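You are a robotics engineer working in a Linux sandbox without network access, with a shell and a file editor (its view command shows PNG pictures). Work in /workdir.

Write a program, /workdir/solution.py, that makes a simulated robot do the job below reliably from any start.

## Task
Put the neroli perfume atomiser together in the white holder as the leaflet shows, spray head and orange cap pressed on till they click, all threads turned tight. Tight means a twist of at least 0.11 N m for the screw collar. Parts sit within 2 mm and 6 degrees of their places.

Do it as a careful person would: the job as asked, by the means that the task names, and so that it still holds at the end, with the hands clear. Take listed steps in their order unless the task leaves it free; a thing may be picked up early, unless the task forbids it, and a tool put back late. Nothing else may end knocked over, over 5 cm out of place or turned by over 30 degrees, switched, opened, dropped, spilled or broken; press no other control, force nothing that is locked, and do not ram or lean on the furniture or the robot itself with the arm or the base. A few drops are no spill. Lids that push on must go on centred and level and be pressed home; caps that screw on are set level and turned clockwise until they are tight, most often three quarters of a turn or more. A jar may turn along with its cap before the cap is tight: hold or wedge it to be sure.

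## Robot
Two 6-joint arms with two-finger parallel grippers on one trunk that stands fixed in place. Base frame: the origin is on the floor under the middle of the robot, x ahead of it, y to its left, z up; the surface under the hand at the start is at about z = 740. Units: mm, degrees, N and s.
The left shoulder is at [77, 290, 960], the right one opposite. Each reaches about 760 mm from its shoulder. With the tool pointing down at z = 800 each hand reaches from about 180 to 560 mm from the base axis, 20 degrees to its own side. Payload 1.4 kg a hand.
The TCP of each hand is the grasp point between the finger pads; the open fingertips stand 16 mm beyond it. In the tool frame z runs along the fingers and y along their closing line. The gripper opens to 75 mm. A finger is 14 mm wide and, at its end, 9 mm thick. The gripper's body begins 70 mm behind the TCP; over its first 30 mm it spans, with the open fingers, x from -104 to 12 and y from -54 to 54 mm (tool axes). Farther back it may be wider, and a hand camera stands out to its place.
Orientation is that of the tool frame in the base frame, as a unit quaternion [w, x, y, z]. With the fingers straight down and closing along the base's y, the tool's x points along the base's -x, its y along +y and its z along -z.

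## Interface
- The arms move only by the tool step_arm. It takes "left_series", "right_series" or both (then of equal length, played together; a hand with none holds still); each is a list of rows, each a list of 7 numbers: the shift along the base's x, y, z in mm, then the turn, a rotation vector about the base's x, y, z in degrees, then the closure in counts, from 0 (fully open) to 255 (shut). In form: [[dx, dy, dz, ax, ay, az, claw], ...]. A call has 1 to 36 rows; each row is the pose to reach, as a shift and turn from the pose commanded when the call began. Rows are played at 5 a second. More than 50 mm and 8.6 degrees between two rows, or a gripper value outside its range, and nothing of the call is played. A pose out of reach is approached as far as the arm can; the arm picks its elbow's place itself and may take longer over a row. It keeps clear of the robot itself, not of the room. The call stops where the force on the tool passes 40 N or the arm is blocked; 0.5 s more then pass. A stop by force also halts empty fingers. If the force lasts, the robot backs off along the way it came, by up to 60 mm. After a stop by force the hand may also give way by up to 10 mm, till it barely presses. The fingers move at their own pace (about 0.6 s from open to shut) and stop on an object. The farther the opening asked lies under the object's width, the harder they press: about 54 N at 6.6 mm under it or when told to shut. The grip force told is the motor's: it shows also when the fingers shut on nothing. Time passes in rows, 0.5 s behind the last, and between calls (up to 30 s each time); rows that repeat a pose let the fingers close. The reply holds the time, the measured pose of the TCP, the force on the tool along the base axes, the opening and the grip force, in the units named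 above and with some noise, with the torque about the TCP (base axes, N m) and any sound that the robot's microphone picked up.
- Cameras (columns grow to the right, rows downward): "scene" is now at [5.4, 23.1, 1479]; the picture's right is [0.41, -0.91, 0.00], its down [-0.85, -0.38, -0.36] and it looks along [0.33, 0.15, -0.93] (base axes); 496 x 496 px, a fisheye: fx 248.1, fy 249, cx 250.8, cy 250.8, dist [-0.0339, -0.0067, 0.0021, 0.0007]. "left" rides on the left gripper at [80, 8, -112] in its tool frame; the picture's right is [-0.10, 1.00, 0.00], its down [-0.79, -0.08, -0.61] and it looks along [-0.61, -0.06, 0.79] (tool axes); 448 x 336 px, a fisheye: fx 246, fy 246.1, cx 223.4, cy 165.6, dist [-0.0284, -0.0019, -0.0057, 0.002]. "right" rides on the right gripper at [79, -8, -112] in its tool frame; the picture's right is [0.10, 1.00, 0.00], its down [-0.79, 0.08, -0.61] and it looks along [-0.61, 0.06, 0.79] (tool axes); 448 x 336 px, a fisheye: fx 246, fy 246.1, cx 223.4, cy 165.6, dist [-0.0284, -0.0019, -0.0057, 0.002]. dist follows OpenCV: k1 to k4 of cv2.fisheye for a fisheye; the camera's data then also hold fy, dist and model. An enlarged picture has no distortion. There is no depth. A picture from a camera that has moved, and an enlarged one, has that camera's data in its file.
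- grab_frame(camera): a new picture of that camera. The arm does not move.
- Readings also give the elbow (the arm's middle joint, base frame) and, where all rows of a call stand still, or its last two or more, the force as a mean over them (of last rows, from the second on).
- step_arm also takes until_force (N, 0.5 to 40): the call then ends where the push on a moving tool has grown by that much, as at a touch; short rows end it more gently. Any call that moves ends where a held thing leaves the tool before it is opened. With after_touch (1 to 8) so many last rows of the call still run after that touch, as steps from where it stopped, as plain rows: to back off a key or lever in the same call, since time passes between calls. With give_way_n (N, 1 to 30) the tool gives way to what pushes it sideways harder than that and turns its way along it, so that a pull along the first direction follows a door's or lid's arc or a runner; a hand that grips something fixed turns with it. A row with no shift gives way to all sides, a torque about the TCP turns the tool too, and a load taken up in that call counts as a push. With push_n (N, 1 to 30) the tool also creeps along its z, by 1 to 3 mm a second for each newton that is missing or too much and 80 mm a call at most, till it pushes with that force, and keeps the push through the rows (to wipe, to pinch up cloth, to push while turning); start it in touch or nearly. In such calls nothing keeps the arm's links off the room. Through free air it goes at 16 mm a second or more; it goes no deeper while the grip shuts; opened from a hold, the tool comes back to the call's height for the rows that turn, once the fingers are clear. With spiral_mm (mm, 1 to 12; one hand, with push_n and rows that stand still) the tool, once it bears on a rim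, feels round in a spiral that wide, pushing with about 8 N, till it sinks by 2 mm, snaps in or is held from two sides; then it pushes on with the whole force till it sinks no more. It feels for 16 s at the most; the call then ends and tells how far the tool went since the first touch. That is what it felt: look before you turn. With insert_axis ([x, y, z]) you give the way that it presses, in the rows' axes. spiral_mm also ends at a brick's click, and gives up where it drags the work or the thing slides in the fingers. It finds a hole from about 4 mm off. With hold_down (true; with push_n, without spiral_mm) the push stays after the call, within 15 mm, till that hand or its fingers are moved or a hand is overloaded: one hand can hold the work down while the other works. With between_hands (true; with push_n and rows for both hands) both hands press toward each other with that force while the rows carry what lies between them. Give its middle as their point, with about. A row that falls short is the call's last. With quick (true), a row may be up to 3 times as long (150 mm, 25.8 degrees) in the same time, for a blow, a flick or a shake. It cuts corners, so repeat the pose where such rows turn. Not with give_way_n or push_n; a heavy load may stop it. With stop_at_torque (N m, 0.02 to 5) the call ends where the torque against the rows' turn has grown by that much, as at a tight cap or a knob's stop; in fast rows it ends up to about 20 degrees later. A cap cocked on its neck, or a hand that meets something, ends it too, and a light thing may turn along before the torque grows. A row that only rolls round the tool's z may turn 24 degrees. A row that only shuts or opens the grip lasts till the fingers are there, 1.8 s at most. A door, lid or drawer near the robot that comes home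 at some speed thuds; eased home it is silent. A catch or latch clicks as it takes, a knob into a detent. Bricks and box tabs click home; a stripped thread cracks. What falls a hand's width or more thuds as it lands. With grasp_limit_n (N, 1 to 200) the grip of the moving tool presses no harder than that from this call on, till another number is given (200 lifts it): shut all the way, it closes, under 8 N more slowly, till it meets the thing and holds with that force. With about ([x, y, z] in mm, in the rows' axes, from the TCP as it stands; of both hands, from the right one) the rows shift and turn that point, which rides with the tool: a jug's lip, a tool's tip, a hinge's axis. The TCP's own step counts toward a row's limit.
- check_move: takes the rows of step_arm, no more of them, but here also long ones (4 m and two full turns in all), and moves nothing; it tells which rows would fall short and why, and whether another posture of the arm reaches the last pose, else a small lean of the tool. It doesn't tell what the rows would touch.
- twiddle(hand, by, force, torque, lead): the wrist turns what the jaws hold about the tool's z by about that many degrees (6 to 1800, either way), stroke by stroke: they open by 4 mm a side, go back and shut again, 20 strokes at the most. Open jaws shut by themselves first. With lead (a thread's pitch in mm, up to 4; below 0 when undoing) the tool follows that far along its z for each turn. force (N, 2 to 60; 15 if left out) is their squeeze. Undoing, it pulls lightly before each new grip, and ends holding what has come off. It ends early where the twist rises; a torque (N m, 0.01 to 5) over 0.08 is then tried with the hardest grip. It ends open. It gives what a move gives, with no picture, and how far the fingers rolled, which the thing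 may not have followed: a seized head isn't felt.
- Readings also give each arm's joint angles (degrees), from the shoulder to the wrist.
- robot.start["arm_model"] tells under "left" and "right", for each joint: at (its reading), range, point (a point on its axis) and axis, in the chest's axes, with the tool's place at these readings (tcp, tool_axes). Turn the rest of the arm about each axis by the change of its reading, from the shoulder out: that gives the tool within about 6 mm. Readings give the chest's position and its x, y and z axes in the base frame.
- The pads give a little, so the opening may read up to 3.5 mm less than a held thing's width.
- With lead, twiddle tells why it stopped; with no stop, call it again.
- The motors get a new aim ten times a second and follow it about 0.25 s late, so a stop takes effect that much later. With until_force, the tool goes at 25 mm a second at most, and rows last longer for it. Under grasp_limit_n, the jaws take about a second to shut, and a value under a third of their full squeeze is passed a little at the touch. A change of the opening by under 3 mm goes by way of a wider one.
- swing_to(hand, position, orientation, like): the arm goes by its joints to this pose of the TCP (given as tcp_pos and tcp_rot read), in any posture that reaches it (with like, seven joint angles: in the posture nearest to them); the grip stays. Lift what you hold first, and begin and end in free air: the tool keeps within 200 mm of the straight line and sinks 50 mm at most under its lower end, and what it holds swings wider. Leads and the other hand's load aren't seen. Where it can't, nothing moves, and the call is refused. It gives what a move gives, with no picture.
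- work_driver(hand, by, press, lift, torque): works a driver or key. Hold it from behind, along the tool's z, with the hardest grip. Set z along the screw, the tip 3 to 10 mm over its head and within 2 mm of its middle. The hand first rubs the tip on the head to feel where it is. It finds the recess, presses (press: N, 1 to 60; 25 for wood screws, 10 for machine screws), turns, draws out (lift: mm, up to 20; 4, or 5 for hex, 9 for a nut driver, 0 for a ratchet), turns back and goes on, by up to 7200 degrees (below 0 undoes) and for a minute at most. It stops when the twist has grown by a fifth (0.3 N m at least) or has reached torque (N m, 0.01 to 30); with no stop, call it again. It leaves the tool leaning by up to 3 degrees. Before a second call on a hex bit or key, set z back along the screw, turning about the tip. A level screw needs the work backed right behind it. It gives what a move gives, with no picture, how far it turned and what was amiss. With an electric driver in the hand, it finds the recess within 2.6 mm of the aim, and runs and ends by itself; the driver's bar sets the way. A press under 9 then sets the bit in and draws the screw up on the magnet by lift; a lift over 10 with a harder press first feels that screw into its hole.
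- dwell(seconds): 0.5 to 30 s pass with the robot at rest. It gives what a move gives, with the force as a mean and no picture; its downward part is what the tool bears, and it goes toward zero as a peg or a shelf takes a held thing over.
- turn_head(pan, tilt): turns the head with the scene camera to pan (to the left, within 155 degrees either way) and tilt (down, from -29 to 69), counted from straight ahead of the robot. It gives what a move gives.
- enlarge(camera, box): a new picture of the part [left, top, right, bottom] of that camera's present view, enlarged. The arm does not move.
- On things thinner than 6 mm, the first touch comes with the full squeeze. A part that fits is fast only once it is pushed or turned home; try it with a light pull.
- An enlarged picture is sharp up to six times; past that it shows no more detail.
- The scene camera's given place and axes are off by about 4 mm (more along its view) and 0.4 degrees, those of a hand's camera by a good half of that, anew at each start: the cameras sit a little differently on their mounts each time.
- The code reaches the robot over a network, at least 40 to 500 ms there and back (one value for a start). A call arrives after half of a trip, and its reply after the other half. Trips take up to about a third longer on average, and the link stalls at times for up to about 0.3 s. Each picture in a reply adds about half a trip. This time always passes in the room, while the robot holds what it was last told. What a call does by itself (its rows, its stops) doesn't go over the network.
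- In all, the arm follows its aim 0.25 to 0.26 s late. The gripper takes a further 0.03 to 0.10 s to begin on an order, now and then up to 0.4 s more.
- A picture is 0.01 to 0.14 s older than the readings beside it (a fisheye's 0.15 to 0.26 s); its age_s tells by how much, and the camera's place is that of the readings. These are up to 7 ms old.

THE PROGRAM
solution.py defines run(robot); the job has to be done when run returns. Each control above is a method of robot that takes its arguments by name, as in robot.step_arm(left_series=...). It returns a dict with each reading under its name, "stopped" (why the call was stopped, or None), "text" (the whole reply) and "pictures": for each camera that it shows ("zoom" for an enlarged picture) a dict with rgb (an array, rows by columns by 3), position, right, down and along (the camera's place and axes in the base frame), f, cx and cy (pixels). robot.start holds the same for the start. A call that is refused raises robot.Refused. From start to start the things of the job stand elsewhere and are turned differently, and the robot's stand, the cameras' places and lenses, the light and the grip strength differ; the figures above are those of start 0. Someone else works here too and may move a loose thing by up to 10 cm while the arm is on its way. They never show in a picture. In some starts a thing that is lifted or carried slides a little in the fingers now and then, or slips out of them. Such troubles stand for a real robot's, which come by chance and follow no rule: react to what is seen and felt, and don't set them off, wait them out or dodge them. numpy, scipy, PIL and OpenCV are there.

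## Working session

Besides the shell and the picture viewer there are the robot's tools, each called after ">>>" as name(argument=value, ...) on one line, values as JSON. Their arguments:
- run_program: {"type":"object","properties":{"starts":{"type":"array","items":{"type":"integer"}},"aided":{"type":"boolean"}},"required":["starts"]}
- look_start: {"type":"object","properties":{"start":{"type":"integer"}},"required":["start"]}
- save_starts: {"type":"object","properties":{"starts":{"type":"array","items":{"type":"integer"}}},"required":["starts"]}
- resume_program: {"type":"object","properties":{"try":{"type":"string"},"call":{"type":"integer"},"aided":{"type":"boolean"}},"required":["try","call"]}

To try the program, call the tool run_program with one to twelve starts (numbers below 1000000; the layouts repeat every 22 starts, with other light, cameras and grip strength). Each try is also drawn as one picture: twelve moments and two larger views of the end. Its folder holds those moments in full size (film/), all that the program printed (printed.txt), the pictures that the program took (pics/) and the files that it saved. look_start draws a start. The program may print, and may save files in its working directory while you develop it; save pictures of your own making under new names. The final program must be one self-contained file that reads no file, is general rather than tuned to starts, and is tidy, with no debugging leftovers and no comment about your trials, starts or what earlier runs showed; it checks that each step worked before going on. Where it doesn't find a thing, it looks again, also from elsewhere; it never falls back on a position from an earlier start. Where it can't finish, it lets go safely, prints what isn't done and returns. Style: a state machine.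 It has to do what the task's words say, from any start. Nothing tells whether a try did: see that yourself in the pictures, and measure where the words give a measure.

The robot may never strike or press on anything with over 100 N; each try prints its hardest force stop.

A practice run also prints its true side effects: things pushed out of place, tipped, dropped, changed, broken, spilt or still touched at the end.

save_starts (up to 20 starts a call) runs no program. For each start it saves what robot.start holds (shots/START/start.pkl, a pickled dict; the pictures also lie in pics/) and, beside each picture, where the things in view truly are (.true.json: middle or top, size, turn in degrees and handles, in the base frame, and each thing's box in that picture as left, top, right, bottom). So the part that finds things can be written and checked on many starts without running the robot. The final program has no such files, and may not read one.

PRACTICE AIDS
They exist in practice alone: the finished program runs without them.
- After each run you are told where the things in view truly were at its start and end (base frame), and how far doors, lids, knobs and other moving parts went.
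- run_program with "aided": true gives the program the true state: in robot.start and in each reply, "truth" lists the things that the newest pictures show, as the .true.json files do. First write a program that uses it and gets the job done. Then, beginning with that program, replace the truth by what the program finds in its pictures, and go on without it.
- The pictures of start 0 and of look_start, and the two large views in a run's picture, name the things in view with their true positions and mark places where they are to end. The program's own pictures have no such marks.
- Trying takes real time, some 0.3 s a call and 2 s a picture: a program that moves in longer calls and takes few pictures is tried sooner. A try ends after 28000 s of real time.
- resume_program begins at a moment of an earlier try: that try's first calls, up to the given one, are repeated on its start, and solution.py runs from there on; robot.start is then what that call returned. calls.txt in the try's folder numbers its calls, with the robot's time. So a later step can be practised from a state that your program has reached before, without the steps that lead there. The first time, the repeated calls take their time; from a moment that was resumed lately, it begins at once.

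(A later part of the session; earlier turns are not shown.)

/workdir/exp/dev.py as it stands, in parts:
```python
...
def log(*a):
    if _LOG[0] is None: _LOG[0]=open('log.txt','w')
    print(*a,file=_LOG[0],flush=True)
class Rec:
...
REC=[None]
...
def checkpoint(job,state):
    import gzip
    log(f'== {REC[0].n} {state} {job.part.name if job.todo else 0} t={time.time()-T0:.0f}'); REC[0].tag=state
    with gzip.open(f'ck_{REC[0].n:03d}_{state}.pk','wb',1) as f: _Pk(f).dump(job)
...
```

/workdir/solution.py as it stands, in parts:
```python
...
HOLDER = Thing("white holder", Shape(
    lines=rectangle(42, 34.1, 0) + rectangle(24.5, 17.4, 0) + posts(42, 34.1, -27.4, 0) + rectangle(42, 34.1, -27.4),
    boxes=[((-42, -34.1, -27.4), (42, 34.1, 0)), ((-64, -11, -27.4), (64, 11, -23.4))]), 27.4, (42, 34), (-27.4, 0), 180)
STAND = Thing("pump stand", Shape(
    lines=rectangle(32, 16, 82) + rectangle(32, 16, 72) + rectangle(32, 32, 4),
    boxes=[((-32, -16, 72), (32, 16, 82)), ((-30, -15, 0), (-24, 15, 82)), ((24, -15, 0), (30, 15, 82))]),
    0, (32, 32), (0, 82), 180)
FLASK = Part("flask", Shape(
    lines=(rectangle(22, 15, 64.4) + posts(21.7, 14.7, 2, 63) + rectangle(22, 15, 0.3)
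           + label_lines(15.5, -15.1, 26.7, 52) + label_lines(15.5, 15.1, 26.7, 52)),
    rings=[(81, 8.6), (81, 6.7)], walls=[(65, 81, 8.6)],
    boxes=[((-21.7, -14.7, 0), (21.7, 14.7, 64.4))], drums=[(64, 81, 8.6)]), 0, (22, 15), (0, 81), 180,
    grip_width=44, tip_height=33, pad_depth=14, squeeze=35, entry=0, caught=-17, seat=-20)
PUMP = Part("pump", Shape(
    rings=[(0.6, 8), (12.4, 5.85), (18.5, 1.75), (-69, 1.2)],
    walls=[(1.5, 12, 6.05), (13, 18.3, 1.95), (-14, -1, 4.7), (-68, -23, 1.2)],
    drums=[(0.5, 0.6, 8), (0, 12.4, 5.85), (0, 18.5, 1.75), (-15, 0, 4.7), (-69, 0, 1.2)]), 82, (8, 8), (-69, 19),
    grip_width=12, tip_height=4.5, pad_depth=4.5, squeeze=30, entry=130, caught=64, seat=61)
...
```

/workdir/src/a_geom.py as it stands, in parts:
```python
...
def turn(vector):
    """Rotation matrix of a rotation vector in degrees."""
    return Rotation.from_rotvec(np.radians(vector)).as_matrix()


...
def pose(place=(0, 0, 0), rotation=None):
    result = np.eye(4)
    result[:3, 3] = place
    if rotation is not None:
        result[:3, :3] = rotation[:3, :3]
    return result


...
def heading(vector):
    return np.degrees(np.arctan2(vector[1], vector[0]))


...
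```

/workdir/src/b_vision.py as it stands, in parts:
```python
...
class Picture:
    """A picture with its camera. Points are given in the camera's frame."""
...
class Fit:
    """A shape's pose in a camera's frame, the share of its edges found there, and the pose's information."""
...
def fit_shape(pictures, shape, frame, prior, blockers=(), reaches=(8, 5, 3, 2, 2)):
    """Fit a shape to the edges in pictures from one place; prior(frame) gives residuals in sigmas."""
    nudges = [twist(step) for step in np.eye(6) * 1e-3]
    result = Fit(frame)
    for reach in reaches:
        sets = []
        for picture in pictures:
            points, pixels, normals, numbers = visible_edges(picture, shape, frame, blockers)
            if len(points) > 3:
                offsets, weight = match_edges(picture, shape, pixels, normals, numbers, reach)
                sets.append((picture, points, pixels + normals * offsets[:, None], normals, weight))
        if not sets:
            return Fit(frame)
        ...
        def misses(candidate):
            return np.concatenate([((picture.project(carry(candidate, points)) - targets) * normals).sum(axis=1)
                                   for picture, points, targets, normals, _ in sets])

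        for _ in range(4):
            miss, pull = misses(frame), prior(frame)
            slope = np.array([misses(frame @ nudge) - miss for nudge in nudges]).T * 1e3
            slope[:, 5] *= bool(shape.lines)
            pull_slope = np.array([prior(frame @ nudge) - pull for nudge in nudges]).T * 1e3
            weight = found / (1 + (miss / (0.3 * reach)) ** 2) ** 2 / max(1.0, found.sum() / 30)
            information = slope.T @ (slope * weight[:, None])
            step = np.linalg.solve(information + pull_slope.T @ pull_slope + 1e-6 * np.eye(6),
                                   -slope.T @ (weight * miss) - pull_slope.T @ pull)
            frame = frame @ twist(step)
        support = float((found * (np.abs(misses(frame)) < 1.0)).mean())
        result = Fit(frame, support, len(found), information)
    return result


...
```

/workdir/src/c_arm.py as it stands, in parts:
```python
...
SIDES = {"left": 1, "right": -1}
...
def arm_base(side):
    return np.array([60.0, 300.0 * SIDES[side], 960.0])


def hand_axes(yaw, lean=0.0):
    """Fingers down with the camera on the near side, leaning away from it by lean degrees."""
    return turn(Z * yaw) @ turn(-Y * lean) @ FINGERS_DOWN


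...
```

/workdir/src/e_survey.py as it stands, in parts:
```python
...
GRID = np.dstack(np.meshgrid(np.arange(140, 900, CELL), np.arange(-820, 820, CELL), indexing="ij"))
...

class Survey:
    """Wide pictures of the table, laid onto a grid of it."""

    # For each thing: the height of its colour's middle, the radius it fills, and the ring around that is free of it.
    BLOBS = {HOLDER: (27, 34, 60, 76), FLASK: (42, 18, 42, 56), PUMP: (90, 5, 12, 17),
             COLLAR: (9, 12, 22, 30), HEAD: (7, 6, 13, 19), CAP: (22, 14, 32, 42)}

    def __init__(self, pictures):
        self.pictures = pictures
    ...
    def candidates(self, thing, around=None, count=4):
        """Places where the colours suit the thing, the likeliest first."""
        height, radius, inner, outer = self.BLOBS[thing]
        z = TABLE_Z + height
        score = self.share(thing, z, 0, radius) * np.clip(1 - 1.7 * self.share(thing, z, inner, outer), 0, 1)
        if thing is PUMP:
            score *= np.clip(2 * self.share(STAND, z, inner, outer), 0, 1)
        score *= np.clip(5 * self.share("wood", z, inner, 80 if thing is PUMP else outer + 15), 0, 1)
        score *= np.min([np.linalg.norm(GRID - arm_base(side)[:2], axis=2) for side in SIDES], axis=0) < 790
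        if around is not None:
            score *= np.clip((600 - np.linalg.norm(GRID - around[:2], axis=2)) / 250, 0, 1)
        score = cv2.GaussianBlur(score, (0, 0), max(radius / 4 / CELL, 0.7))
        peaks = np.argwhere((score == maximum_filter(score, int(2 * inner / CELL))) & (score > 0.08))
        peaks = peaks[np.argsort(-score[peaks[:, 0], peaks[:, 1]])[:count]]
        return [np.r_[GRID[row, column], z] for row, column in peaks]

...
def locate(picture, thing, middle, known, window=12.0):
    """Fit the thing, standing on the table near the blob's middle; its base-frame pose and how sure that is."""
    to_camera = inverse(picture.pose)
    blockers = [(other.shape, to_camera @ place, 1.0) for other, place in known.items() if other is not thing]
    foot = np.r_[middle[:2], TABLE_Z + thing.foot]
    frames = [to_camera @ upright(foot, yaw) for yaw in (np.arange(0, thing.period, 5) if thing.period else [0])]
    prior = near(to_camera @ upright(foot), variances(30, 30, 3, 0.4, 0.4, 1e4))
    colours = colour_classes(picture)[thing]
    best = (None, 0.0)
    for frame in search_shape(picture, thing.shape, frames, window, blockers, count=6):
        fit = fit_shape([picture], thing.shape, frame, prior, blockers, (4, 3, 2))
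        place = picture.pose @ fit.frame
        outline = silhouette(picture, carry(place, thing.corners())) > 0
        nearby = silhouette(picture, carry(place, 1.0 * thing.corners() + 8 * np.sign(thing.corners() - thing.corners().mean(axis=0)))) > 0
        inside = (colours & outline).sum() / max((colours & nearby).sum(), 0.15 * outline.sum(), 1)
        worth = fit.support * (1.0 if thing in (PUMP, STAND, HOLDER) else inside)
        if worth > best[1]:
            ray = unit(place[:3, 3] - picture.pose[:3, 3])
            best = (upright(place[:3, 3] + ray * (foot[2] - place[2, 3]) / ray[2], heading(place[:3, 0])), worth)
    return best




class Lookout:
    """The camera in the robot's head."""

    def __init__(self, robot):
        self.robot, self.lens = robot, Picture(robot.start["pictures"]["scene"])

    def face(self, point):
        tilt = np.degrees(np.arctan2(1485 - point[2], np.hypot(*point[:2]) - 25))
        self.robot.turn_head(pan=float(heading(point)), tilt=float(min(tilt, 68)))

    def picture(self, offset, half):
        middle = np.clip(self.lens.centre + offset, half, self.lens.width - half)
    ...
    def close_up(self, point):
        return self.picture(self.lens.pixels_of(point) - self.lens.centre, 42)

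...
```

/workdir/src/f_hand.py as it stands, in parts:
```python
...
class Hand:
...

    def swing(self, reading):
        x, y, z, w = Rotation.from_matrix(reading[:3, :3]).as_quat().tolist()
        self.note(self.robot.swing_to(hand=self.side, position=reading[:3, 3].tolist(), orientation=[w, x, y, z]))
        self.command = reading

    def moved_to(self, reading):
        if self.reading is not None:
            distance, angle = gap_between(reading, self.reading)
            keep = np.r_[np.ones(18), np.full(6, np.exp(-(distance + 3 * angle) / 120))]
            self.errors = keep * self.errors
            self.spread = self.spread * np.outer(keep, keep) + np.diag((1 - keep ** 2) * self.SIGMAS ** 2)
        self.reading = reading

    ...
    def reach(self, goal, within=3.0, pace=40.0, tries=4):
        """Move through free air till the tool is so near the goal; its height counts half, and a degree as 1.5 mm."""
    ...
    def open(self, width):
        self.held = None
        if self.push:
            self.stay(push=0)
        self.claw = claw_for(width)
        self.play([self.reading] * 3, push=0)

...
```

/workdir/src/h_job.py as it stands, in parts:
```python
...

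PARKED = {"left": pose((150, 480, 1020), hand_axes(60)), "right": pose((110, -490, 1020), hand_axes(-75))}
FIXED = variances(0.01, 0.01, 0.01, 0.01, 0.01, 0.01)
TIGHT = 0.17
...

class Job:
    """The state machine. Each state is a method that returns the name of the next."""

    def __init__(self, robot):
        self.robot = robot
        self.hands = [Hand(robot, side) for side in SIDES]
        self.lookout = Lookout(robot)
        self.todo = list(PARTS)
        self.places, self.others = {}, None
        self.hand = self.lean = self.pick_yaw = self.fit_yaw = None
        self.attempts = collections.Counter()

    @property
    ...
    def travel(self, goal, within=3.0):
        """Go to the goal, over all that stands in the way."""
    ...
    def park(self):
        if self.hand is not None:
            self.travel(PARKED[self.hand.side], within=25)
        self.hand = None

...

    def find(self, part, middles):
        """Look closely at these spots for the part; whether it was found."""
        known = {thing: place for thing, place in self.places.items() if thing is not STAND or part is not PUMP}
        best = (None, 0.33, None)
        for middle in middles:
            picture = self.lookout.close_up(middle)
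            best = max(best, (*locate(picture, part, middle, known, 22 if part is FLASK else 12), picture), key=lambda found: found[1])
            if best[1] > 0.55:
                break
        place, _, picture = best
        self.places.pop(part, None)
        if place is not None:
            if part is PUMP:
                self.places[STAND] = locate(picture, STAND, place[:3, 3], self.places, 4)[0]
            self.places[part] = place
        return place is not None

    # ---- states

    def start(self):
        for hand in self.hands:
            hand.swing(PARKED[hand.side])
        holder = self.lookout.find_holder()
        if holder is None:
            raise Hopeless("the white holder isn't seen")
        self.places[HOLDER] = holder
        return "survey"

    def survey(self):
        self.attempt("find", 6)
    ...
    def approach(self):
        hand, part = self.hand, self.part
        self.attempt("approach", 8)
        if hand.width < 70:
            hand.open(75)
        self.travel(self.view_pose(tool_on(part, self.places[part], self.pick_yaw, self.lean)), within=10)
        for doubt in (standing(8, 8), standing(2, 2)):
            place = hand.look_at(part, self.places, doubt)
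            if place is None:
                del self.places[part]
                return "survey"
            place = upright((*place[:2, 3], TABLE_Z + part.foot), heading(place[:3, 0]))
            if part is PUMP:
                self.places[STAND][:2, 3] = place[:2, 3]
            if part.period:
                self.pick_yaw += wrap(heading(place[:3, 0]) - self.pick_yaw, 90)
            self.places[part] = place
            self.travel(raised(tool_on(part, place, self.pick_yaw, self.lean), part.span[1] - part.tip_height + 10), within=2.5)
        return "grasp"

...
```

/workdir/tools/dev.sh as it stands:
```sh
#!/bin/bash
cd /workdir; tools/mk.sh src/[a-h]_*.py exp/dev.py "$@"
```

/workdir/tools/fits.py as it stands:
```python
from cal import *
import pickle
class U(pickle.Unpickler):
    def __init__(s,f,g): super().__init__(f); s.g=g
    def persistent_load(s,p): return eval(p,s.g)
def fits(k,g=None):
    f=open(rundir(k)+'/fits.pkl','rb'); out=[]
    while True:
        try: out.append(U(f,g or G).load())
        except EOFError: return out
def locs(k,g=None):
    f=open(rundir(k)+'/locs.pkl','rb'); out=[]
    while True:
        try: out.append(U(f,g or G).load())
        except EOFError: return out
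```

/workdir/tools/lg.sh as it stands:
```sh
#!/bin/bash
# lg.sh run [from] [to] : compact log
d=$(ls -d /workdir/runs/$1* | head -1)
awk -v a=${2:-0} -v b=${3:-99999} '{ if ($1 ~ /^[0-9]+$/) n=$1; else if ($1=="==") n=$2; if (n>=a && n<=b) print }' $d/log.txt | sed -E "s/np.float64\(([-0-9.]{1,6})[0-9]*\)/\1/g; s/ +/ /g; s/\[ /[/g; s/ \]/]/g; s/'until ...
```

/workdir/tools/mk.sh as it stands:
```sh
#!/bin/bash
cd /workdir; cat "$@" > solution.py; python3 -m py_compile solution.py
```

```bash
cd /workdir; tools/py - <<'E'
p='src/f_hand.py'; s=open(p).read()
a=s.index('    def swing(self'); b=s.index('    def moved_to')
s=s[:a]+s[b:]
open(p,'w').write(s)
p='src/h_job.py'; s=open(p).read()
s=s.replace('''PARKED = {"left": pose((150, 480, 1020), hand_axes(60)), "right": pose((110, -490, 1020), hand_axes(-75))}
''','')
s=s.replace('''class Job:''','''def parked(side, work_bearing=0.0):
    """A pose out of the head's view of the work; within the robot's own width, unless the work lies on this side."""
    yaw = SIDES[side] * (34 + np.clip(SIDES[side] * work_bearing, 0, 40))
    return pose(arm_base(side) + turn(Z * yaw) @ (195, 0, 60), hand_axes(yaw))


class Job:''')
s=s.replace('''            self.travel(PARKED[self.hand.side], within=25)''','''            self.travel(parked(self.hand.side, heading(self.places[HOLDER][:3, 3])), within=25)''')
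s=s.replace('''            hand.swing(PARKED[hand.side])
''','''            hand.reach(parked(hand.side), within=25)
''')
s=s.replace('''        self.places[HOLDER] = holder
''','''        self.places[HOLDER] = holder
        for hand in self.hands:
            hand.reach(parked(hand.side, heading(holder[:3, 3])), within=25)
''')
a=s.index('    def find(self, part'); b=s.index('    # ---- states')
s=s[:a]+'''    def find(self, part, middles):
        """Look closely at these spots for the part; whether it was found."""
        self.places.pop(part, None)
        best = ({}, 0.33)
        for middle in middles:
            found, worth = locate_part(self.lookout.close_up(middle), part, middle, self.places)
            worth *= nearness(middle[:2], self.places[HOLDER][:2, 3])
            worth *= 0.7 ** sum(thing is part and np.linalg.norm(spot - middle[:2]) < 30 for thing, spot in self.misses)
            if worth > best[1]:
                best = (found, worth)
            if worth > 0.6:
                break
        self.places.update(best[0])
        return part in self.places

'''+s[b:]
s=s.replace("        self.attempts = collections.Counter()\n","        self.attempts, self.misses = collections.Counter(), []\n")
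s=s.replace("                del self.places[part]\n","                self.misses.append((part, self.places.pop(part)[:2, 3]))\n")
open(p,'w').write(s)
p='src/e_survey.py'; s=open(p).read()
s=s.replace("score *= np.clip((600 - np.linalg.norm(GRID - around[:2], axis=2)) / 250, 0, 1)","score *= nearness(GRID, around[:2])")
s=s.replace('''class Survey:''','''def nearness(spots, holder):
    """How likely a part is to lie there: the parts are laid out round the holder."""
    return np.clip((620 - np.linalg.norm(spots - holder, axis=-1)) / 320, 0, 1)


class Survey:''')
s=s.replace('''    return best




class Lookout''','''    return best


def locate_part(picture, part, middle, known):
    """The poses of the part and of the stand it hangs in, if any, and how sure they are."""
    if part is not PUMP:
        place, worth = locate(picture, part, middle, known, 22 if part is FLASK else 12)
        return {part: place}, worth
    stand, stand_worth = locate(picture, STAND, middle, known)
    if stand_worth < 0.5:
        return {}, 0.0
    place, worth = locate(picture, PUMP, stand[:3, 3], {**known, STAND: stand}, 2)
    return {STAND: stand, PUMP: place}, min(stand_worth, worth)


class Lookout''')
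open(p,'w').write(s)
E
cat exp/r1.py; cat > exp/r1.py <<'E'
def run(robot):
    REC[0]=robot=Rec(robot)
    job=Job(robot); state='start'
    try:
        while state:
            checkpoint(job,state)
            try: state=getattr(job,state)()
            except Trouble as e: log('TROUBLE',e); print(robot.n,e); state='regain'
    except Hopeless as e: print(robot.n,'HOPELESS',e); log('HOPELESS',e)
    except Exception: log(traceback.format_exc()); print(traceback.format_exc()[-200:])
E
cat > /tmp/v1.py <<'E'
from fits import *
for k in ('013_start0','013_start6'):
  for l in locs(k)[:12]:
    if l['thing'] in (STAND,HOLDER): continue
    kn={t:p for t,p in l['known'].items() if t is not l['thing']}
    f,w=locate_part(Picture(l['pic']),l['thing'],l['middle'],kn)
    print(l['n'],l['thing'].name,[(p[:2,3],round(heading(p[:3,0]))) for p in f.values() if p is not None],round(w,2),l['truth'] and (l['truth']['centre'],l['truth']['yaw']))
E
tools/py /tmp/v1.py
```

```text
ORBIT=False
def orbit(job):
    hand,part=job.hand,job.part; REC[0].tag='orbit '+part.name
    hand.open(75); top=job.places[part]
    b=heading(top[:3,3]-arm_base(hand.side))
    for yaw,lean in ((-85,15),(-45,30),(0,8),(0,38),(45,30),(85,15)):
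        t=raised(tool_on(part,top,b+yaw,lean),part.span[1]-part.tip_height+14)
        if posture(hand.side,t)[2]<10: continue
        hand.reach(t,within=8); z=job.places[part][2,3]; job.see_fitted(); job.places[part][2,3]=z
def run(robot):
    REC[0]=robot=Rec(robot)
    job=Job(robot); state='start'
    try:
        while state:
            checkpoint(job,state)
            try:
                was=state; part=job.todo and job.part; state=getattr(job,state)()
                if ORBIT and was=='release': job.todo.insert(0,part); orbit(job); job.todo.pop(0)
            except Trouble as e: log('TROUBLE',e); print(robot.n,e); state='regain'
    except Hopeless as e: print(robot.n,'HOPELESS',e); log('HOPELESS',e)
    except Exception: print(traceback.format_exc()[-700:])
18 flask [(array([561.81,  65.04]), 51)] 0.66 ([563.0, 60.0, 780.0], 51.0)
19 flask [(array([562.43, 344.97]), 90)] 0.21 ([563.0, 60.0, 780.0], 51.0)
20 flask [(array([ 807.08, -325.31]), 150)] 0.22 ([563.0, 60.0, 780.0], 51.0)
21 flask [(array([ 603.66, -416.09]), 143)] 0.46 ([563.0, 60.0, 780.0], 51.0)
22 pump [(array([431.09, 207.25]), 65), (array([429.94, 205.98]), 24)] 0.17 ([434.0, 204.0, 797.0], -115.0)
23 collar [(array([412.96,  73.74]), -11)] 0.79 ([414.0, 69.0, 748.0], -117.0)
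24 spray head [(array([ 448.53, -260.55]), -60)] 0.38 ([453.0, -268.0, 747.0], -108.0)
25 orange cap [] 0.0 ([522.0, -202.0, 761.0], -14.0)
18 flask [(array([ 466.49, -270.42]), 54)] 0.76 ([454.0, -268.0, 780.0], -126.0)
19 pump [] 0.0 ([572.0, -272.0, 797.0], -146.0)
20 pump [(array([ 586.41, -274.42]), 34), (array([ 585.33, -274.85]), -78)] 0.41 ([572.0, -272.0, 797.0], -146.0)
21 collar [(array([ 428.43, -223.77]), 2)] 0.81 ([417.0, -222.0, 748.0], -5.0)
22 spray head [] 0.0 ([319.0, -222.0, 747.0], 121.0)
23 spray head [(array([ 326.87, -223.01]), -28)] 0.44 ([319.0, -222.0, 747.0], 121.0)
24 orange cap [(array([ 314.84, -455.2 ]), 12)] 0.39 ([306.0, -455.0, 761.0], 60.0)
32 pump [(array([ 586.06, -274.36]), 34), (array([ 586.07, -274.08]), 22)] 0.76 ([572.0, -272.0, 797.0], -146.0)
```

```bash
cd /workdir; tools/py - <<'E'
p='src/b_vision.py'; s=open(p).read()
s=s.replace("pull_slope.T @ pull_slope + 1e-6 * np.eye(6),","pull_slope.T @ pull_slope + damping,")
s=s.replace("    result = Fit(frame)\n","    damping = np.diag([1e-6] * 5 + [1e-6 if shape.lines else 1e6])\n    result = Fit(frame)\n")
open(p,'w').write(s)
E
tools/py /tmp/v1.py; tools/dev.sh exp/r1.py
```

```text
18 flask [(array([561.81,  65.04]), 51)] 0.66 ([563.0, 60.0, 780.0], 51.0)
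19 flask [(array([562.43, 344.97]), 90)] 0.21 ([563.0, 60.0, 780.0], 51.0)
20 flask [(array([ 807.08, -325.31]), 150)] 0.22 ([563.0, 60.0, 780.0], 51.0)
21 flask [(array([ 603.66, -416.09]), 143)] 0.46 ([563.0, 60.0, 780.0], 51.0)
22 pump [(array([431.09, 207.25]), 65), (array([432.03, 208.  ]), 0)] 0.78 ([434.0, 204.0, 797.0], -115.0)
23 collar [(array([413.15,  73.76]), 0)] 0.91 ([414.0, 69.0, 748.0], -117.0)
24 spray head [(array([ 452.1 , -263.01]), 0)] 0.99 ([453.0, -268.0, 747.0], -108.0)
25 orange cap [(array([ 521.11, -197.39]), 0)] 0.62 ([522.0, -202.0, 761.0], -14.0)
18 flask [(array([ 466.49, -270.42]), 54)] 0.76 ([454.0, -268.0, 780.0], -126.0)
19 pump [] 0.0 ([572.0, -272.0, 797.0], -146.0)
20 pump [(array([ 586.41, -274.42]), 34), (array([ 586.3, -274. ]), 0)] 0.79 ([572.0, -272.0, 797.0], -146.0)
21 collar [(array([ 428.42, -223.77]), 0)] 0.81 ([417.0, -222.0, 748.0], -5.0)
22 spray head [] 0.0 ([319.0, -222.0, 747.0], 121.0)
23 spray head [(array([ 329.81, -224.68]), 0)] 0.9 ([319.0, -222.0, 747.0], 121.0)
24 orange cap [(array([ 317.78, -459.49]), 0)] 0.91 ([306.0, -455.0, 761.0], 60.0)
32 pump [(array([ 586.06, -274.36]), 34), (array([ 585.89, -274.08]), 0)] 0.84 ([572.0, -272.0, 797.0], -146.0)
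```

>>> run_program(starts=[0,1,4,5,6,7,10,12], aided=true)

```text
start 0: the program ran to its end; ended at 525 s after 270 calls; force stops 0; side effects: spray pump is still touched; picture: runs/014_start0/film.png
truly, at the start (base frame, mm): neroli flask middle [563.0, 60.0, 780.0], turned 51.0 degrees; spray pump middle [434.0, 204.0, 797.0], turned -115.0 degrees; screw collar middle [414.0, 69.0, 748.0], turned -117.0 degrees; spray head middle [453.0, -268.0, 747.0], turned -108.0 degrees; perfume overcap middle [522.0, -202.0, 761.0], turned -14.0 degrees; pump holder middle [434.0, 204.0, 781.0], turned -115.0 degrees; red lipstick refill middle [436.0, 296.0, 779.0], turned -90.0 degrees; pink lipstick refill middle [484.0, 296.0, 779.0], turned -90.0 degrees; orange lipstick refill middle [436.0, 344.0, 779.0], turned -90.0 degrees; refill holder middle [460.0, 320.0, 754.0], turned -90.0 degrees; purple lipstick refill middle [484.0, 344.0, 779.0], turned -90.0 degrees; cream header sign middle [580.0, 290.0, 795.0], turned -90.0 degrees; slotted sign holder middle [580.0, 290.0, 749.0], turned -90.0 degrees
truly, at the end (base frame, mm): neroli flask middle [473.0, 25.0, 790.0], turned 90.0 degrees; spray pump middle [474.0, 26.0, 805.0], turned -137.0 degrees; screw collar middle [477.0, 26.0, 827.0], turned -132.0 degrees; spray head middle [453.0, -268.0, 747.0], turned -108.0 degrees; perfume overcap middle [522.0, -202.0, 761.0], turned -14.0 degrees; pump holder middle [434.0, 204.0, 781.0], turned -115.0 degrees; pink lipstick refill middle [484.0, 296.0, 779.0], turned -90.0 degrees; red lipstick refill middle [436.0, 296.0, 779.0], turned -90.0 degrees; cream header sign middle [580.0, 290.0, 795.0], turned -90.0 degrees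; slotted sign holder middle [580.0, 290.0, 749.0], turned -90.0 degrees; refill holder middle [460.0, 320.0, 754.0], turned -90.0 degrees; purple lipstick refill middle [484.0, 344.0, 779.0], turned -90.0 degrees; orange lipstick refill middle [436.0, 344.0, 779.0], turned -90.0 degrees; leaflet middle [793.0, 15.0, 873.0], turned -100.0 degrees; black tester stand middle [470.0, 640.0, 753.0], turned -90.0 degrees
96 the pump isn't seen in the fingers
    return self._answer()
           ~~~~~~~~~~~~^^
Refused: row 1 steps farther than a row can; nothing moved

start 1: the program ran to its end; ended at 123 s after 73 calls; force stops 0; side effects: none; picture: runs/014_start1/film.png
truly, at the start (base frame, mm): neroli flask middle [421.0, 184.0, 780.0], turned 72.0 degrees; screw collar middle [306.0, -123.0, 748.0], turned -130.0 degrees; spray head middle [391.0, 36.0, 747.0], turned -145.0 degrees; perfume overcap middle [553.0, -36.0, 761.0], turned 123.0 degrees; red lipstick refill middle [436.0, 296.0, 779.0], turned -90.0 degrees; orange lipstick refill middle [436.0, 344.0, 779.0], turned -90.0 degrees; pump holder middle [563.0, 44.0, 781.0], turned -65.0 degrees; pink lipstick refill middle [484.0, 296.0, 779.0], turned -90.0 degrees; refill holder middle [460.0, 320.0, 754.0], turned -90.0 degrees; purple lipstick refill middle [484.0, 344.0, 779.0], turned -90.0 degrees; cream header sign middle [580.0, 290.0, 795.0], turned -90.0 degrees; slotted sign holder middle [580.0, 290.0, 749.0], turned -90.0 degrees
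truly, at the end (base frame, mm): neroli flask middle [421.0, 184.0, 780.0], turned 72.0 degrees; spray pump middle [563.0, 44.0, 797.0], turned -65.0 degrees; screw collar middle [306.0, -123.0, 748.0], turned -130.0 degrees; spray head middle [391.0, 36.0, 747.0], turned -145.0 degrees; perfume overcap middle [553.0, -36.0, 761.0], turned 123.0 degrees; orange lipstick refill middle [436.0, 344.0, 779.0], turned -90.0 degrees; refill holder middle [460.0, 320.0, 754.0], turned -90.0 degrees; black tester stand middle [470.0, 640.0, 753.0], turned -90.0 degrees; cream header sign middle [580.0, 290.0, 795.0], turned -90.0 degrees
24 the holder isn't seen
37 the holder isn't seen
50 the holder isn't seen
63 the holder isn't seen
73 HOPELESS 4 tries to get ready for the flask failed

start 4: the program ran to its end; ended at 128 s after 87 calls; force stops 0; side effects: none; picture: runs/014_start4/film.png
truly, at the start (base frame, mm): neroli flask middle [347.0, 127.0, 780.0], turned 113.0 degrees; spray pump middle [468.0, 112.0, 797.0], turned -112.0 degrees; screw collar middle [509.0, -144.0, 748.0], turned 84.0 degrees; spray head middle [551.0, 7.0, 747.0], turned -147.0 degrees; perfume overcap middle [529.0, -45.0, 761.0], turned -160.0 degrees; pump holder middle [468.0, 112.0, 781.0], turned -112.0 degrees; red lipstick refill middle [436.0, 246.0, 779.0], turned -90.0 degrees; orange lipstick refill middle [436.0, 294.0, 779.0], turned -90.0 degrees; pink lipstick refill middle [484.0, 246.0, 779.0], turned -90.0 degrees; refill holder middle [460.0, 270.0, 754.0], turned -90.0 degrees; purple lipstick refill middle [484.0, 294.0, 779.0], turned -90.0 degrees; cream header sign middle [580.0, 240.0, 795.0], turned -90.0 degrees; slotted sign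 holder middle [580.0, 240.0, 749.0], turned -90.0 degrees
truly, at the end (base frame, mm): neroli flask middle [416.0, 4.0, 762.0], turned -94.0 degrees; spray pump middle [468.0, 112.0, 797.0], turned -112.0 degrees; screw collar middle [509.0, -144.0, 748.0], turned 84.0 degrees; spray head middle [551.0, 7.0, 747.0], turned -147.0 degrees; perfume overcap middle [529.0, -45.0, 761.0], turned -160.0 degrees; orange lipstick refill middle [436.0, 294.0, 779.0], turned -90.0 degrees; red lipstick refill middle [436.0, 246.0, 779.0], turned -90.0 degrees; refill holder middle [460.0, 270.0, 754.0], turned -90.0 degrees; black tester stand middle [470.0, 590.0, 753.0], turned -90.0 degrees
48 the flask slipped in the fingers
87 HOPELESS the flask isn't seen

start 5: the program ran to its end; ended at 602 s after 323 calls; force stops 0; side effects: none; picture: runs/014_start5/film.png
truly, at the start (base frame, mm): neroli flask middle [452.0, -321.0, 780.0], turned 135.0 degrees; spray pump middle [559.0, -286.0, 797.0], turned -159.0 degrees; screw collar middle [324.0, -201.0, 748.0], turned -146.0 degrees; spray head middle [497.0, -406.0, 747.0], turned -167.0 degrees; perfume overcap middle [422.0, -438.0, 761.0], turned 30.0 degrees; red lipstick refill middle [553.0, -64.0, 779.0], turned -135.0 degrees; pump holder middle [559.0, -286.0, 781.0], turned -159.0 degrees; orange lipstick refill middle [587.0, -30.0, 779.0], turned -135.0 degrees; pink lipstick refill middle [587.0, -98.0, 779.0], turned -135.0 degrees; refill holder middle [587.0, -64.0, 754.0], turned -135.0 degrees; leaflet middle [645.0, -503.0, 873.0], turned -128.0 degrees; purple lipstick refill middle [621.0, -64.0, 779.0], turned -135.0 degrees; cream header sign middle [651.0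, -170.0, 795.0], turned -135.0 degrees
truly, at the end (base frame, mm): neroli flask middle [385.0, -279.0, 788.0], turned 44.0 degrees; screw collar middle [385.0, -279.0, 826.0], turned -160.0 degrees; spray head middle [385.0, -280.0, 849.0], turned 154.0 degrees; perfume overcap middle [385.0, -279.0, 842.0], turned 63.0 degrees; supply carton middle [163.0, -778.0, 785.0], turned -131.0 degrees

start 6: the program ran to its end; ended at 624 s after 377 calls; force stops 0; side effects: none; picture: runs/014_start6/film.png
truly, at the start (base frame, mm): neroli flask middle [454.0, -268.0, 780.0], turned -126.0 degrees; spray pump middle [572.0, -272.0, 797.0], turned -146.0 degrees; screw collar middle [417.0, -222.0, 748.0], turned -5.0 degrees; spray head middle [319.0, -222.0, 747.0], turned 121.0 degrees; perfume overcap middle [306.0, -455.0, 761.0], turned 60.0 degrees; pump holder middle [572.0, -272.0, 781.0], turned -146.0 degrees; red lipstick refill middle [624.0, -134.0, 779.0], turned -135.0 degrees; orange lipstick refill middle [658.0, -100.0, 779.0], turned -135.0 degrees; leaflet middle [674.0, -496.0, 873.0], turned -133.0 degrees
truly, at the end (base frame, mm): neroli flask middle [456.0, -350.0, 788.0], turned -136.0 degrees; screw collar middle [456.0, -350.0, 826.0], turned -19.0 degrees; spray head middle [456.0, -349.0, 849.0], turned 107.0 degrees; perfume overcap middle [456.0, -350.0, 842.0], turned 93.0 degrees
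163 the fingers didn't close on the collar
187 the fingers didn't close on the collar

start 7: the program ran to its end; ended at 602 s after 408 calls; force stops 0; side effects: none; picture: runs/014_start7/film.png
truly, at the start (base frame, mm): neroli flask middle [505.0, -353.0, 780.0], turned 6.0 degrees; screw collar middle [391.0, -218.0, 748.0], turned 80.0 degrees; spray head middle [294.0, -433.0, 747.0], turned 177.0 degrees; perfume overcap middle [387.0, -543.0, 761.0], turned -9.0 degrees; pump holder middle [547.0, -223.0, 781.0], turned -142.0 degrees; red lipstick refill middle [588.0, -99.0, 779.0], turned -135.0 degrees; orange lipstick refill middle [622.0, -65.0, 779.0], turned -135.0 degrees; pink lipstick refill middle [622.0, -133.0, 779.0], turned -135.0 degrees; refill holder middle [622.0, -99.0, 754.0], turned -135.0 degrees; purple lipstick refill middle [656.0, -99.0, 779.0], turned -135.0 degrees
truly, at the end (base frame, mm): neroli flask middle [421.0, -315.0, 788.0], turned 43.0 degrees; spray pump middle [420.0, -315.0, 804.0], turned -167.0 degrees; screw collar middle [421.0, -315.0, 826.0], turned 64.0 degrees; spray head middle [294.0, -433.0, 747.0], turned 177.0 degrees; perfume overcap middle [387.0, -543.0, 761.0], turned -9.0 degrees; pump holder middle [548.0, -222.0, 781.0], turned -142.0 degrees; leaflet middle [683.0, -514.0, 873.0], turned -125.0 degrees; supply carton middle [198.0, -813.0, 785.0], turned -131.0 degrees
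238 the fingers met something beside the spray head
263 the fingers met something beside the spray head
288 the fingers met something beside the spray head
323 the fingers met something beside the spray head
362 the fingers met something beside the spray head
401 the fingers met something beside the spray head
408 HOPELESS 6 tries to find the spray head failed

start 10: the program ran to its end; ended at 448 s after 310 calls; force stops 0; side effects: none; picture: runs/014_start10/film.png
truly, at the start (base frame, mm): neroli flask middle [389.0, -157.0, 780.0], turned 65.0 degrees; spray pump middle [507.0, -256.0, 797.0], turned -170.0 degrees; screw collar middle [442.0, -362.0, 748.0], turned -27.0 degrees; spray head middle [358.0, -240.0, 747.0], turned 53.0 degrees; perfume overcap middle [340.0, -556.0, 761.0], turned 86.0 degrees; pump holder middle [507.0, -256.0, 781.0], turned -170.0 degrees; red lipstick refill middle [588.0, -99.0, 779.0], turned -135.0 degrees; orange lipstick refill middle [622.0, -65.0, 779.0], turned -135.0 degrees; pink lipstick refill middle [622.0, -133.0, 779.0], turned -135.0 degrees; refill holder middle [622.0, -99.0, 754.0], turned -135.0 degrees; leaflet middle [590.0, -582.0, 873.0], turned -149.0 degrees; purple lipstick refill middle [656.0, -99.0, 779.0], turned -135.0 degrees
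truly, at the end (base frame, mm): neroli flask middle [421.0, -315.0, 788.0], turned 45.0 degrees; screw collar middle [421.0, -315.0, 826.0], turned 13.0 degrees; spray head middle [421.0, -316.0, 849.0], turned 37.0 degrees; perfume overcap middle [253.0, -583.0, 761.0], turned 69.0 degrees; leaflet middle [590.0, -582.0, 873.0], turned -149.0 degrees; supply carton middle [198.0, -813.0, 785.0], turned -131.0 degrees; pump holder middle [508.0, -256.0, 781.0], turned -170.0 degrees; supply carton middle [389.0, -891.0, 795.0], turned -141.0 degrees
    return self._answer()
           ~~~~~~~~~~~~^^
Refused: row 1 steps farther than a row can; nothing moved

start 12: the program ran to its end; ended at 585 s after 426 calls; force stops 0; side effects: none; picture: runs/014_start12/film.png
truly, at the start (base frame, mm): neroli flask middle [613.0, -7.0, 780.0], turned 94.0 degrees; spray pump middle [556.0, 160.0, 797.0], turned -93.0 degrees; screw collar middle [454.0, -183.0, 748.0], turned 135.0 degrees; perfume overcap middle [547.0, 91.0, 761.0], turned -71.0 degrees; red lipstick refill middle [436.0, 296.0, 779.0], turned -90.0 degrees; orange lipstick refill middle [436.0, 344.0, 779.0], turned -90.0 degrees; pink lipstick refill middle [484.0, 296.0, 779.0], turned -90.0 degrees; refill holder middle [460.0, 320.0, 754.0], turned -90.0 degrees; purple lipstick refill middle [484.0, 344.0, 779.0], turned -90.0 degrees; pump holder middle [556.0, 160.0, 781.0], turned -93.0 degrees; cream header sign middle [580.0, 290.0, 795.0], turned -90.0 degrees; slotted sign holder middle [580.0, 290.0, 749.0], turned -90.0 degrees
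truly, at the end (base frame, mm): neroli flask middle [471.0, 25.0, 788.0], turned 90.0 degrees; spray pump middle [470.0, 25.0, 804.0], turned -163.0 degrees; screw collar middle [471.0, 25.0, 826.0], turned 165.0 degrees; perfume overcap middle [471.0, 25.0, 842.0], turned -90.0 degrees; orange lipstick refill middle [436.0, 344.0, 779.0], turned -90.0 degrees; red lipstick refill middle [436.0, 296.0, 779.0], turned -90.0 degrees; purple lipstick refill middle [484.0, 344.0, 779.0], turned -90.0 degrees; refill holder middle [460.0, 320.0, 754.0], turned -90.0 degrees; pink lipstick refill middle [484.0, 296.0, 779.0], turned -90.0 degrees; black tester stand middle [470.0, 640.0, 753.0], turned -90.0 degrees; cream header sign middle [580.0, 290.0, 795.0], turned -90.0 degrees
```

```bash
cd /workdir; tools/lg.sh 014_start10 285 | grep -v '^ *File\|^ *\^\|^ *~' | cut -c1-230 | head -50; echo; tools/lg.sh 014_start0 225 | grep -v '^ *File\|^ *\^\|^ *~'| cut -c1-230 | head -70
```

```text
 285 locate orange cap at [339.6 -557.4] -> (array([339.5, -557.4]), 0) 0.86 ([340.0, -556.0, 761.0], 86.0, 0)
== 285 plan orange cap t=627
plan 3.66 right 35 312.00 357.35
== 285 approach orange cap t=629
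 286 r 3x[3. 0.6 -1.6 -0.3 -0. 0.3 0.] -> [148.9 -459.2 1020.4] F[0.6 0.1 -0.2] T[0.0, 0.03, 0.0] w74.8 g0.1
 287 r 9x[147.1 -35.1 -145.1 -31.1 -15.5 22.2 0.] -> [296.5 -495.7 875.6] F[-0.5 0.2 0.9] T[0.04, 0.02, 0.02] w74.8 g0.1
 288 r 1x[1.4 3.8 5.6 0.3 -1.6 -0.4 0.] -> [296.4 -492.6 878.5] F[1.6 -0.4 0.] T[0.01, -0.01, -0.02] w74.8 g0.1
 289 fit orange cap s=0.79 n=227 d=[4.2 -3.5 -1.7 0.1 0.1 -0.] sig=[8.3 8.3 1.9 0.4 0.4 8.] f=867 dist=279
 290 r 1x[8.1 -7.2 15.3 -1.6 -1.4 0. 0.] -> [304.5 -497.7 893.5] F[0.2 -0.4 -0.4] T[-0.04, -0.01, 0.0] w74.8 g0.0
 291 r 1x[-3.1 0.7 -3.4 0.4 0.5 -0.3 0.] -> [303.8 -497.2 892.1] F[0.1 0.2 0.4] T[-0.04, 0.01, 0.01] w74.8 g0.0
 292 r 3x[51.3 -59.8 3. 1.4 0.2 0.1 0.] -> [352.7 -553.9 893.7] F[-0.6 1.2 -1.1] T[0.02, 0.01, -0.05] w74.8 g0.0
 293 r 1x[1.8 0.4 -0.9 0.2 -0. 0.3 0.] -> [354.2 -554.1 893.1] F[-1.3 1.4 -1.] T[0.01, 0.0, -0.01] w74.8 g0.1
 294 r 4x[1.8 -1.1 -92.8 0.1 0. 0.1 0.] -> [357.3 -558.2 805.2] F[-0.3 0.2 2.4] T[0.03, 0.03, -0.02] w74.8 g0.0
 295 r 1x[-4.5 5.7 -1.3 0.4 0.7 -0.2 0.] -> [352.1 -552.3 799.6] F[0.5 -0.6 -0.1] T[0.0, 0.01, -0.02] w74.8 g0.1
 296 r 1x[0. 0.3 1.5 -0.2 -0.1 -0.2 0.] -> [352.1 -551.3 799.6] F[0.5 0.2 -0.9] T[-0.02, -0.04, -0.01] w74.8 g0.1
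 297 r 1x[-1. -1. 1.4 0. -0.3 -0. 0.] -> [351.5 -552.1 800.3] F[0.5 0.4 -1.] T[0.01, 0.04, -0.02] w74.8 g0.0
 298 fit orange cap s=0.13 n=342 d=[-0.9 -3.7 1.3 -0.1 0. 0.] sig=[3. 2.8 1.5 0.4 0.4 2.] f=792 dist=170
== 298 survey orange cap t=646
 299 r 4x[3.2 -2.9 93.3 -1.1 -1. 0. 0.] -> [353.4 -555.7 891.7] F[-0.6 -0.1 -0.8] T[0.01, -0.03, 0.05] w74.8 g0.1
 300 r 11x[-210.2 98.8 129.7 31.7 16.1 -22.5 0.] -> [145.1 -455.3 1022.6] F[0.1 0.7 -1.3] T[0.0, -0.01, 0.01] w74.8 g0.0
 301 r 1x[-3.3 -10.5 -1.7 0.5 1.1 0.5 0.] -> [141.5 -465.3 1022.8] F[1.2 1.1 -1.2] T[0.01, 0.0, -0.02] w74.8 g0.1
 307 locate orange cap at [254. -584.] -> (array([252.9, -584.7]), 0) 0.83 ([253.0, -583.0, 761.0], 69.0, 0)
== 307 plan orange cap t=663
plan 34.56 right 45 216.00 357.35
== 307 approach orange cap t=666
 308 r 19x[211.8 -56.4 -134.9 -48. 25.2 -66.7 0.] -> [327.8 -526.1 902.8] F[-0.9 -0.1 -1.1] T[0.0, -0.06, 0.01] w74.8 g0.0 right hand out of reach, approached as far as the arm can: row 16 (row 16: joint 4, 6 at its end (1 is at t
 309 r 2x[9.8 15.2 -15.2 -0.8 0.5 -0.5 0.] -> [332.6 -517.6 891.7] F[0. 0.1 -0.6] T[-0.03, -0.01, -0.01] w74.8 g0.1 right hand out of reach, approached as far as the arm can: row 2 (row 2: joint 6 at its end (1 is at the shoulder)
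Traceback (most recent call last):
Refused: row 1 steps farther than a row can; nothing moved


 225 fit collar s=0.54 n=360 d=[0. 0.1 -0. -0.2 0.1 -0.] sig=[1.7 2.6 2.9 3.5 2.3 1.2] f=1326 dist=150
 225 fit pump s=0.50 n=173 d=[0.1 -0.2 -0.1 0. -0. 0.] sig=[0.6 0.6 0.4 0.3 0.3 0.2] f=1326 dist=146
inserted [0.7 -2.1 56.2 0.3 -0.3 -108.] pump [-0.9 -1.]
== 225 screw collar t=503
strokes 29 113.84 -36.15
 226 r 14x[-4.7 7.5 -6.3 -0.3 1. -77.9 255.] {'stop_at_torque': 0.13} -> [464.9 33.5 846.4] F[-2.4 -2.5 1.8] T[-0.07, 0.0, 0.04] w22.3 g27.0
 227 r 3x[5.2 4.4 11.6 1.4 -2. -0. 255.] -> [465.3 33.8 847.1] F[-2.2 -3.3 -0.5] T[0.02, -0.01, -0.01] w22.3 g26.5
 228 r 3x[0.4 0.3 0.7 -0.2 -0.2 0.1 119.] -> [464.7 34.5 845.7] F[0.4 0.8 0.6] T[-0.04, 0.04, 0.04] w39.9 g0.0
 229 fit white holder s=0.82 n=470 d=[1.1 1.3 0.1 -0.3 0. 0.2] sig=[2.6 2.7 1.6 0.7 0.6 0.4] f=512 dist=184
 230 fit collar s=0.79 n=593 d=[-0.2 -0.1 0.5 0.1 -0.1 0.] sig=[0.6 0.6 3. 0.7 0.8 0.7] f=1246 dist=147
stroke False 0.0 56.77 151.0 [470.0, 24.0, 831.0]
 231 r 23x[6.4 -8.5 2.5 -3.3 -3.8 149.8 119.] -> [471.2 26.6 849.1] F[-4.1 -1.9 -1.4] T[-0.01, 0.0, -0.03] w39.9 g0.1
 232 r 3x[-0. -0.1 -0. -0. 0. -0.1 255.] {'grasp_limit_n': 26} -> [469.8 27. 848.1] F[1.9 1.4 -0.3] T[0.0, 0.01, -0.03] w22.1 g25.8
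 233 r 26x[-12.2 7.1 -14. 0.6 2.5 -149.7 255.] {'stop_at_torque': 0.13} -> [465.5 34.5 846.5] F[-2.4 -3.7 0.9] T[0.02, -0.02, 0.06] w22.1 g24.8
 234 r 3x[5.9 2.2 10.9 0.8 -2. 0.2 255.] -> [466. 34.3 847.1] F[-1.4 -1.4 0.1] T[0.02, -0.04, 0.0] w22.1 g25.1
 235 r 3x[0.5 -0.2 0.6 -0.2 -0.2 -0. 119.] -> [465. 34.3 843.6] F[-2.6 -3.5 0.1] T[0.02, 0.01, 0.02] w40.5 g0.0
 236 fit white holder s=0.81 n=484 d=[0.2 0.3 -0.1 -0.1 0.1 0.1] sig=[1.7 1.7 1.5 0.4 0.4 0.4] f=536 dist=181
 237 fit collar s=0.78 n=596 d=[-0.1 0.1 -1.6 0.1 -0. 0.] sig=[0.6 0.6 3. 0.7 0.7 0.7] f=1246 dist=145
stroke False 0.0 55.19 1.0 [470.0, 25.0, 830.0]
 238 r 23x[6. -8.6 0.9 -3.8 -2.6 149.7 119.] -> [470.1 28. 847.3] F[2.3 1.4 -0.1] T[0.0, -0.01, 0.04] w40.5 g0.0
 239 r 3x[-0.1 0.1 -0. -0. -0. 0. 255.] {'grasp_limit_n': 26} -> [471.5 26.9 845.8] F[2.4 1.9 0.8] T[-0.01, 0.0, -0.03] w22.4 g25.4
 240 r 26x[-13.8 5.8 -14.6 0.5 2.3 -149.7 255.] {'stop_at_torque': 0.13} -> [465.2 34.2 843.8] F[-0.5 -1.9 0.3] T[-0.03, -0.04, 0.03] w22.4 g25.1
 241 r 3x[7.3 2.3 10.3 1.1 -1.9 0.3 255.] -> [466.2 34. 844.9] F[1.4 0.1 0.1] T[-0.01, -0.01, -0.04] w22.4 g25.4
 242 r 3x[1. -0.2 1.1 -0.2 -0.2 0.1 119.] -> [466.1 33.8 842.3] F[0.2 1.3 -0.4] T[-0.02, -0.01, 0.0] w40.5 g0.1
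 243 fit white holder s=0.81 n=496 d=[-0.3 0.1 0.1 -0.1 0.1 0.] sig=[1.5 1.5 1.4 0.4 0.4 0.4] f=536 dist=179
 244 fit collar s=0.77 n=590 d=[-0.1 0. -1.4 0.1 -0.1 -0.] sig=[0.6 0.6 3. 0.7 0.7 0.7] f=1233 dist=144
stroke False 0.0 53.84 -148.0 [470.0, 25.0, 829.0]
 245 r 23x[5.9 -8.7 2.1 -3.4 -2.9 149.1 119.] -> [471.2 26.6 846.5] F[-1.7 -1.2 0.5] T[-0.04, -0.03, 0.0] w40.5 g0.0
 246 r 3x[0. 0. -0.1 0. -0. -0.1 255.] {'grasp_limit_n': 26} -> [470.9 26.8 843.5] F[-4.7 -2.8 -0.5] T[-0.01, -0.04, 0.06] w22.5 g26.2
 247 r 26x[-14.2 6.6 -15.4 0.5 2.1 -149.7 255.] {'stop_at_torque': 0.13} -> [464.6 35. 842.3] F[-1.4 -3.3 3.] T[-0.12, -0.04, 0.04] w21.7 g25.2
 248 r 3x[6.5 2.8 11.1 1.1 -1.9 0.4 255.] -> [465.3 34.8 843.4] F[-1.3 -2.1 1.2] T[-0.04, 0.01, -0.01] w21.7 g25.3
 249 r 3x[0.7 -0.2 1.1 0. -0.4 0.3 119.] -> [465.2 34.4 842.3] F[0.3 0.6 0.8] T[0.01, 0.0, -0.03] w39.9 g0.1
 250 fit white holder s=0.79 n=503 d=[-0.5 -0.2 -0.1 -0. 0.1 -0.] sig=[1.4 1.4 1.3 0.4 0.4 0.3] f=540 dist=179
 251 fit collar s=0.76 n=593 d=[0.3 -0.2 -1.3 0.1 -0. -0.] sig=[0.6 0.6 3. 0.7 0.7 0.7] f=1246 dist=146
stroke False 0.0 52.60 65.0 [470.0, 25.0, 828.0]
 252 r 23x[7.2 -9.3 2.1 -3.8 -2.7 149.2 119.] -> [472.3 25.9 845.6] F[-4.1 -1.7 0.8] T[-0.04, 0.01, -0.02] w39.9 g0.0
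 253 r 1x[-1.7 3.1 3.5 0.4 -0.3 0.1 119.] -> [470.2 27.1 844.4] F[-1.4 -0.9 -0.3] T[0.01, -0.02, -0.01] w39.9 g0.0
 254 r 3x[-0. -0. -0.1 0. -0. 0. 255.] {'grasp_limit_n': 26} -> [469.8 28.3 845.4] F[-0.2 0.2 0.1] T[-0.01, -0.02, 0.02] w21.8 g24.8
 255 r 26x[-11.2 2.9 -15.9 0.6 2.4 -149.8 255.] {'stop_at_torque': 0.13} -> [465. 34.6 843.6] F[-3. -3.7 1.9] T[-0.01, -0.02, 0.01] w21.8 g24.9
 256 r 3x[5.1 3.2 10.5 1. -1.6 0.4 255.] -> [465.8 34.7 844.9] F[-0.1 -0.3 0.8] T[0.09, -0.04, 0.02] w21.8 g25.0
 257 r 3x[0.8 0.1 1.3 0.1 -0.1 0.1 119.] -> [465.5 34.2 845.1] F[-1. -1.4 -1.] T[-0.01, -0.02, 0.02] w40.0 g0.0
 258 fit white holder s=0.80 n=494 d=[-0. 0.3 -0.1 -0. 0. 0.] sig=[1.4 1.4 1.3 0.4 0.3 0.3] f=545 dist=182
 259 fit collar s=0.79 n=585 d=[0. -0. -1.2 0.1 -0.1 0.] sig=[0.6 0.6 3. 0.7 0.7 0.7] f=1244 dist=147
stroke False 0.0 51.39 -84.0 [470.0, 25.0, 826.0]
 260 r 23x[6.3 -8.9 -0.4 -2.8 -2.8 149.2 119.] -> [470.7 26.2 843.9] F[-2.9 -2. -0.8] T[0.01, -0.03, -0.01] w40.0 g0.0
 261 r 3x[-0.1 -0. -0. -0. 0. 0. 255.] {'grasp_limit_n': 26} -> [470.4 27. 842.8] F[-0.1 -0.9 0.8] T[0.0, -0.04, 0.02] w21.9 g26.9
 262 r 26x[-13.3 6.5 -13.9 0.2 2.4 -149.7 255.] {'stop_at_torque': 0.13} -> [460.2 37.4 840.8] F[-2.8 -2.3 3.4] T[0.03, -0.03, 0.18] w22.0 g22.9
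 263 r 4x[-2. 3.8 1.7 0.4 0.6 -1.9 255.] -> [459.4 39. 841.6] F[1. 1.1 3.5] T[-0.01, 0.0, 0.18] w22.0 g23.6
 264 r 4x[1.2 -0.2 -0.1 0. -0. -3.6 255.] -> [459.5 39.6 841.2] F[-0.5 -0.2 1.5] T[0.01, -0.05, 0.13] w21.9 g22.0
 265 r 4x[0.9 0.1 -0.1 0. -0. -3.6 255.] -> [460.3 40.4 841.] F[-2.5 -0.7 2.7] T[0.0, -0.08, 0.03] w21.4 g27.0
 266 r 4x[0.8 0.2 -0.1 0. -0. -3.6 255.] -> [461. 42. 841.4] F[-0.8 0.1 1.7] T[-0.03, -0.04, 0.07] w21.1 g24.9
 267 r 4x[-0. -1.1 -1.7 -0.3 0.3 -3.6 255.] -> [466.1 44.6 842.3] F[-2.2 0.4 4.9] T[0.03, -0.2, 0.11] w20.6 g23.3
 268 r 4x[1.3 1.7 4.9 0.6 -0.3 -3.5 255.] -> [466. 44.9 841.] F[-14.2 -11.8 6.4] T[0.34, -0.48, -0.08] w20.5 g22.5 right hand out of reach, approached as far as the arm can: row 1 (row 1: joint 4 at its end (1 is at the shoulder);
 269 r 4x[0.6 0.5 -0.1 0. 0. -3.5 255.] -> [462.3 53.9 841.2] F[-2.8 -2.6 0.2] T[0.06, -0.02, -0.08] w0.0 g11.4 stopped in row 4 (right hand): the held thing left the tool
Traceback (most recent call last):
Refused: row 1 steps farther than a row can; nothing moved
```

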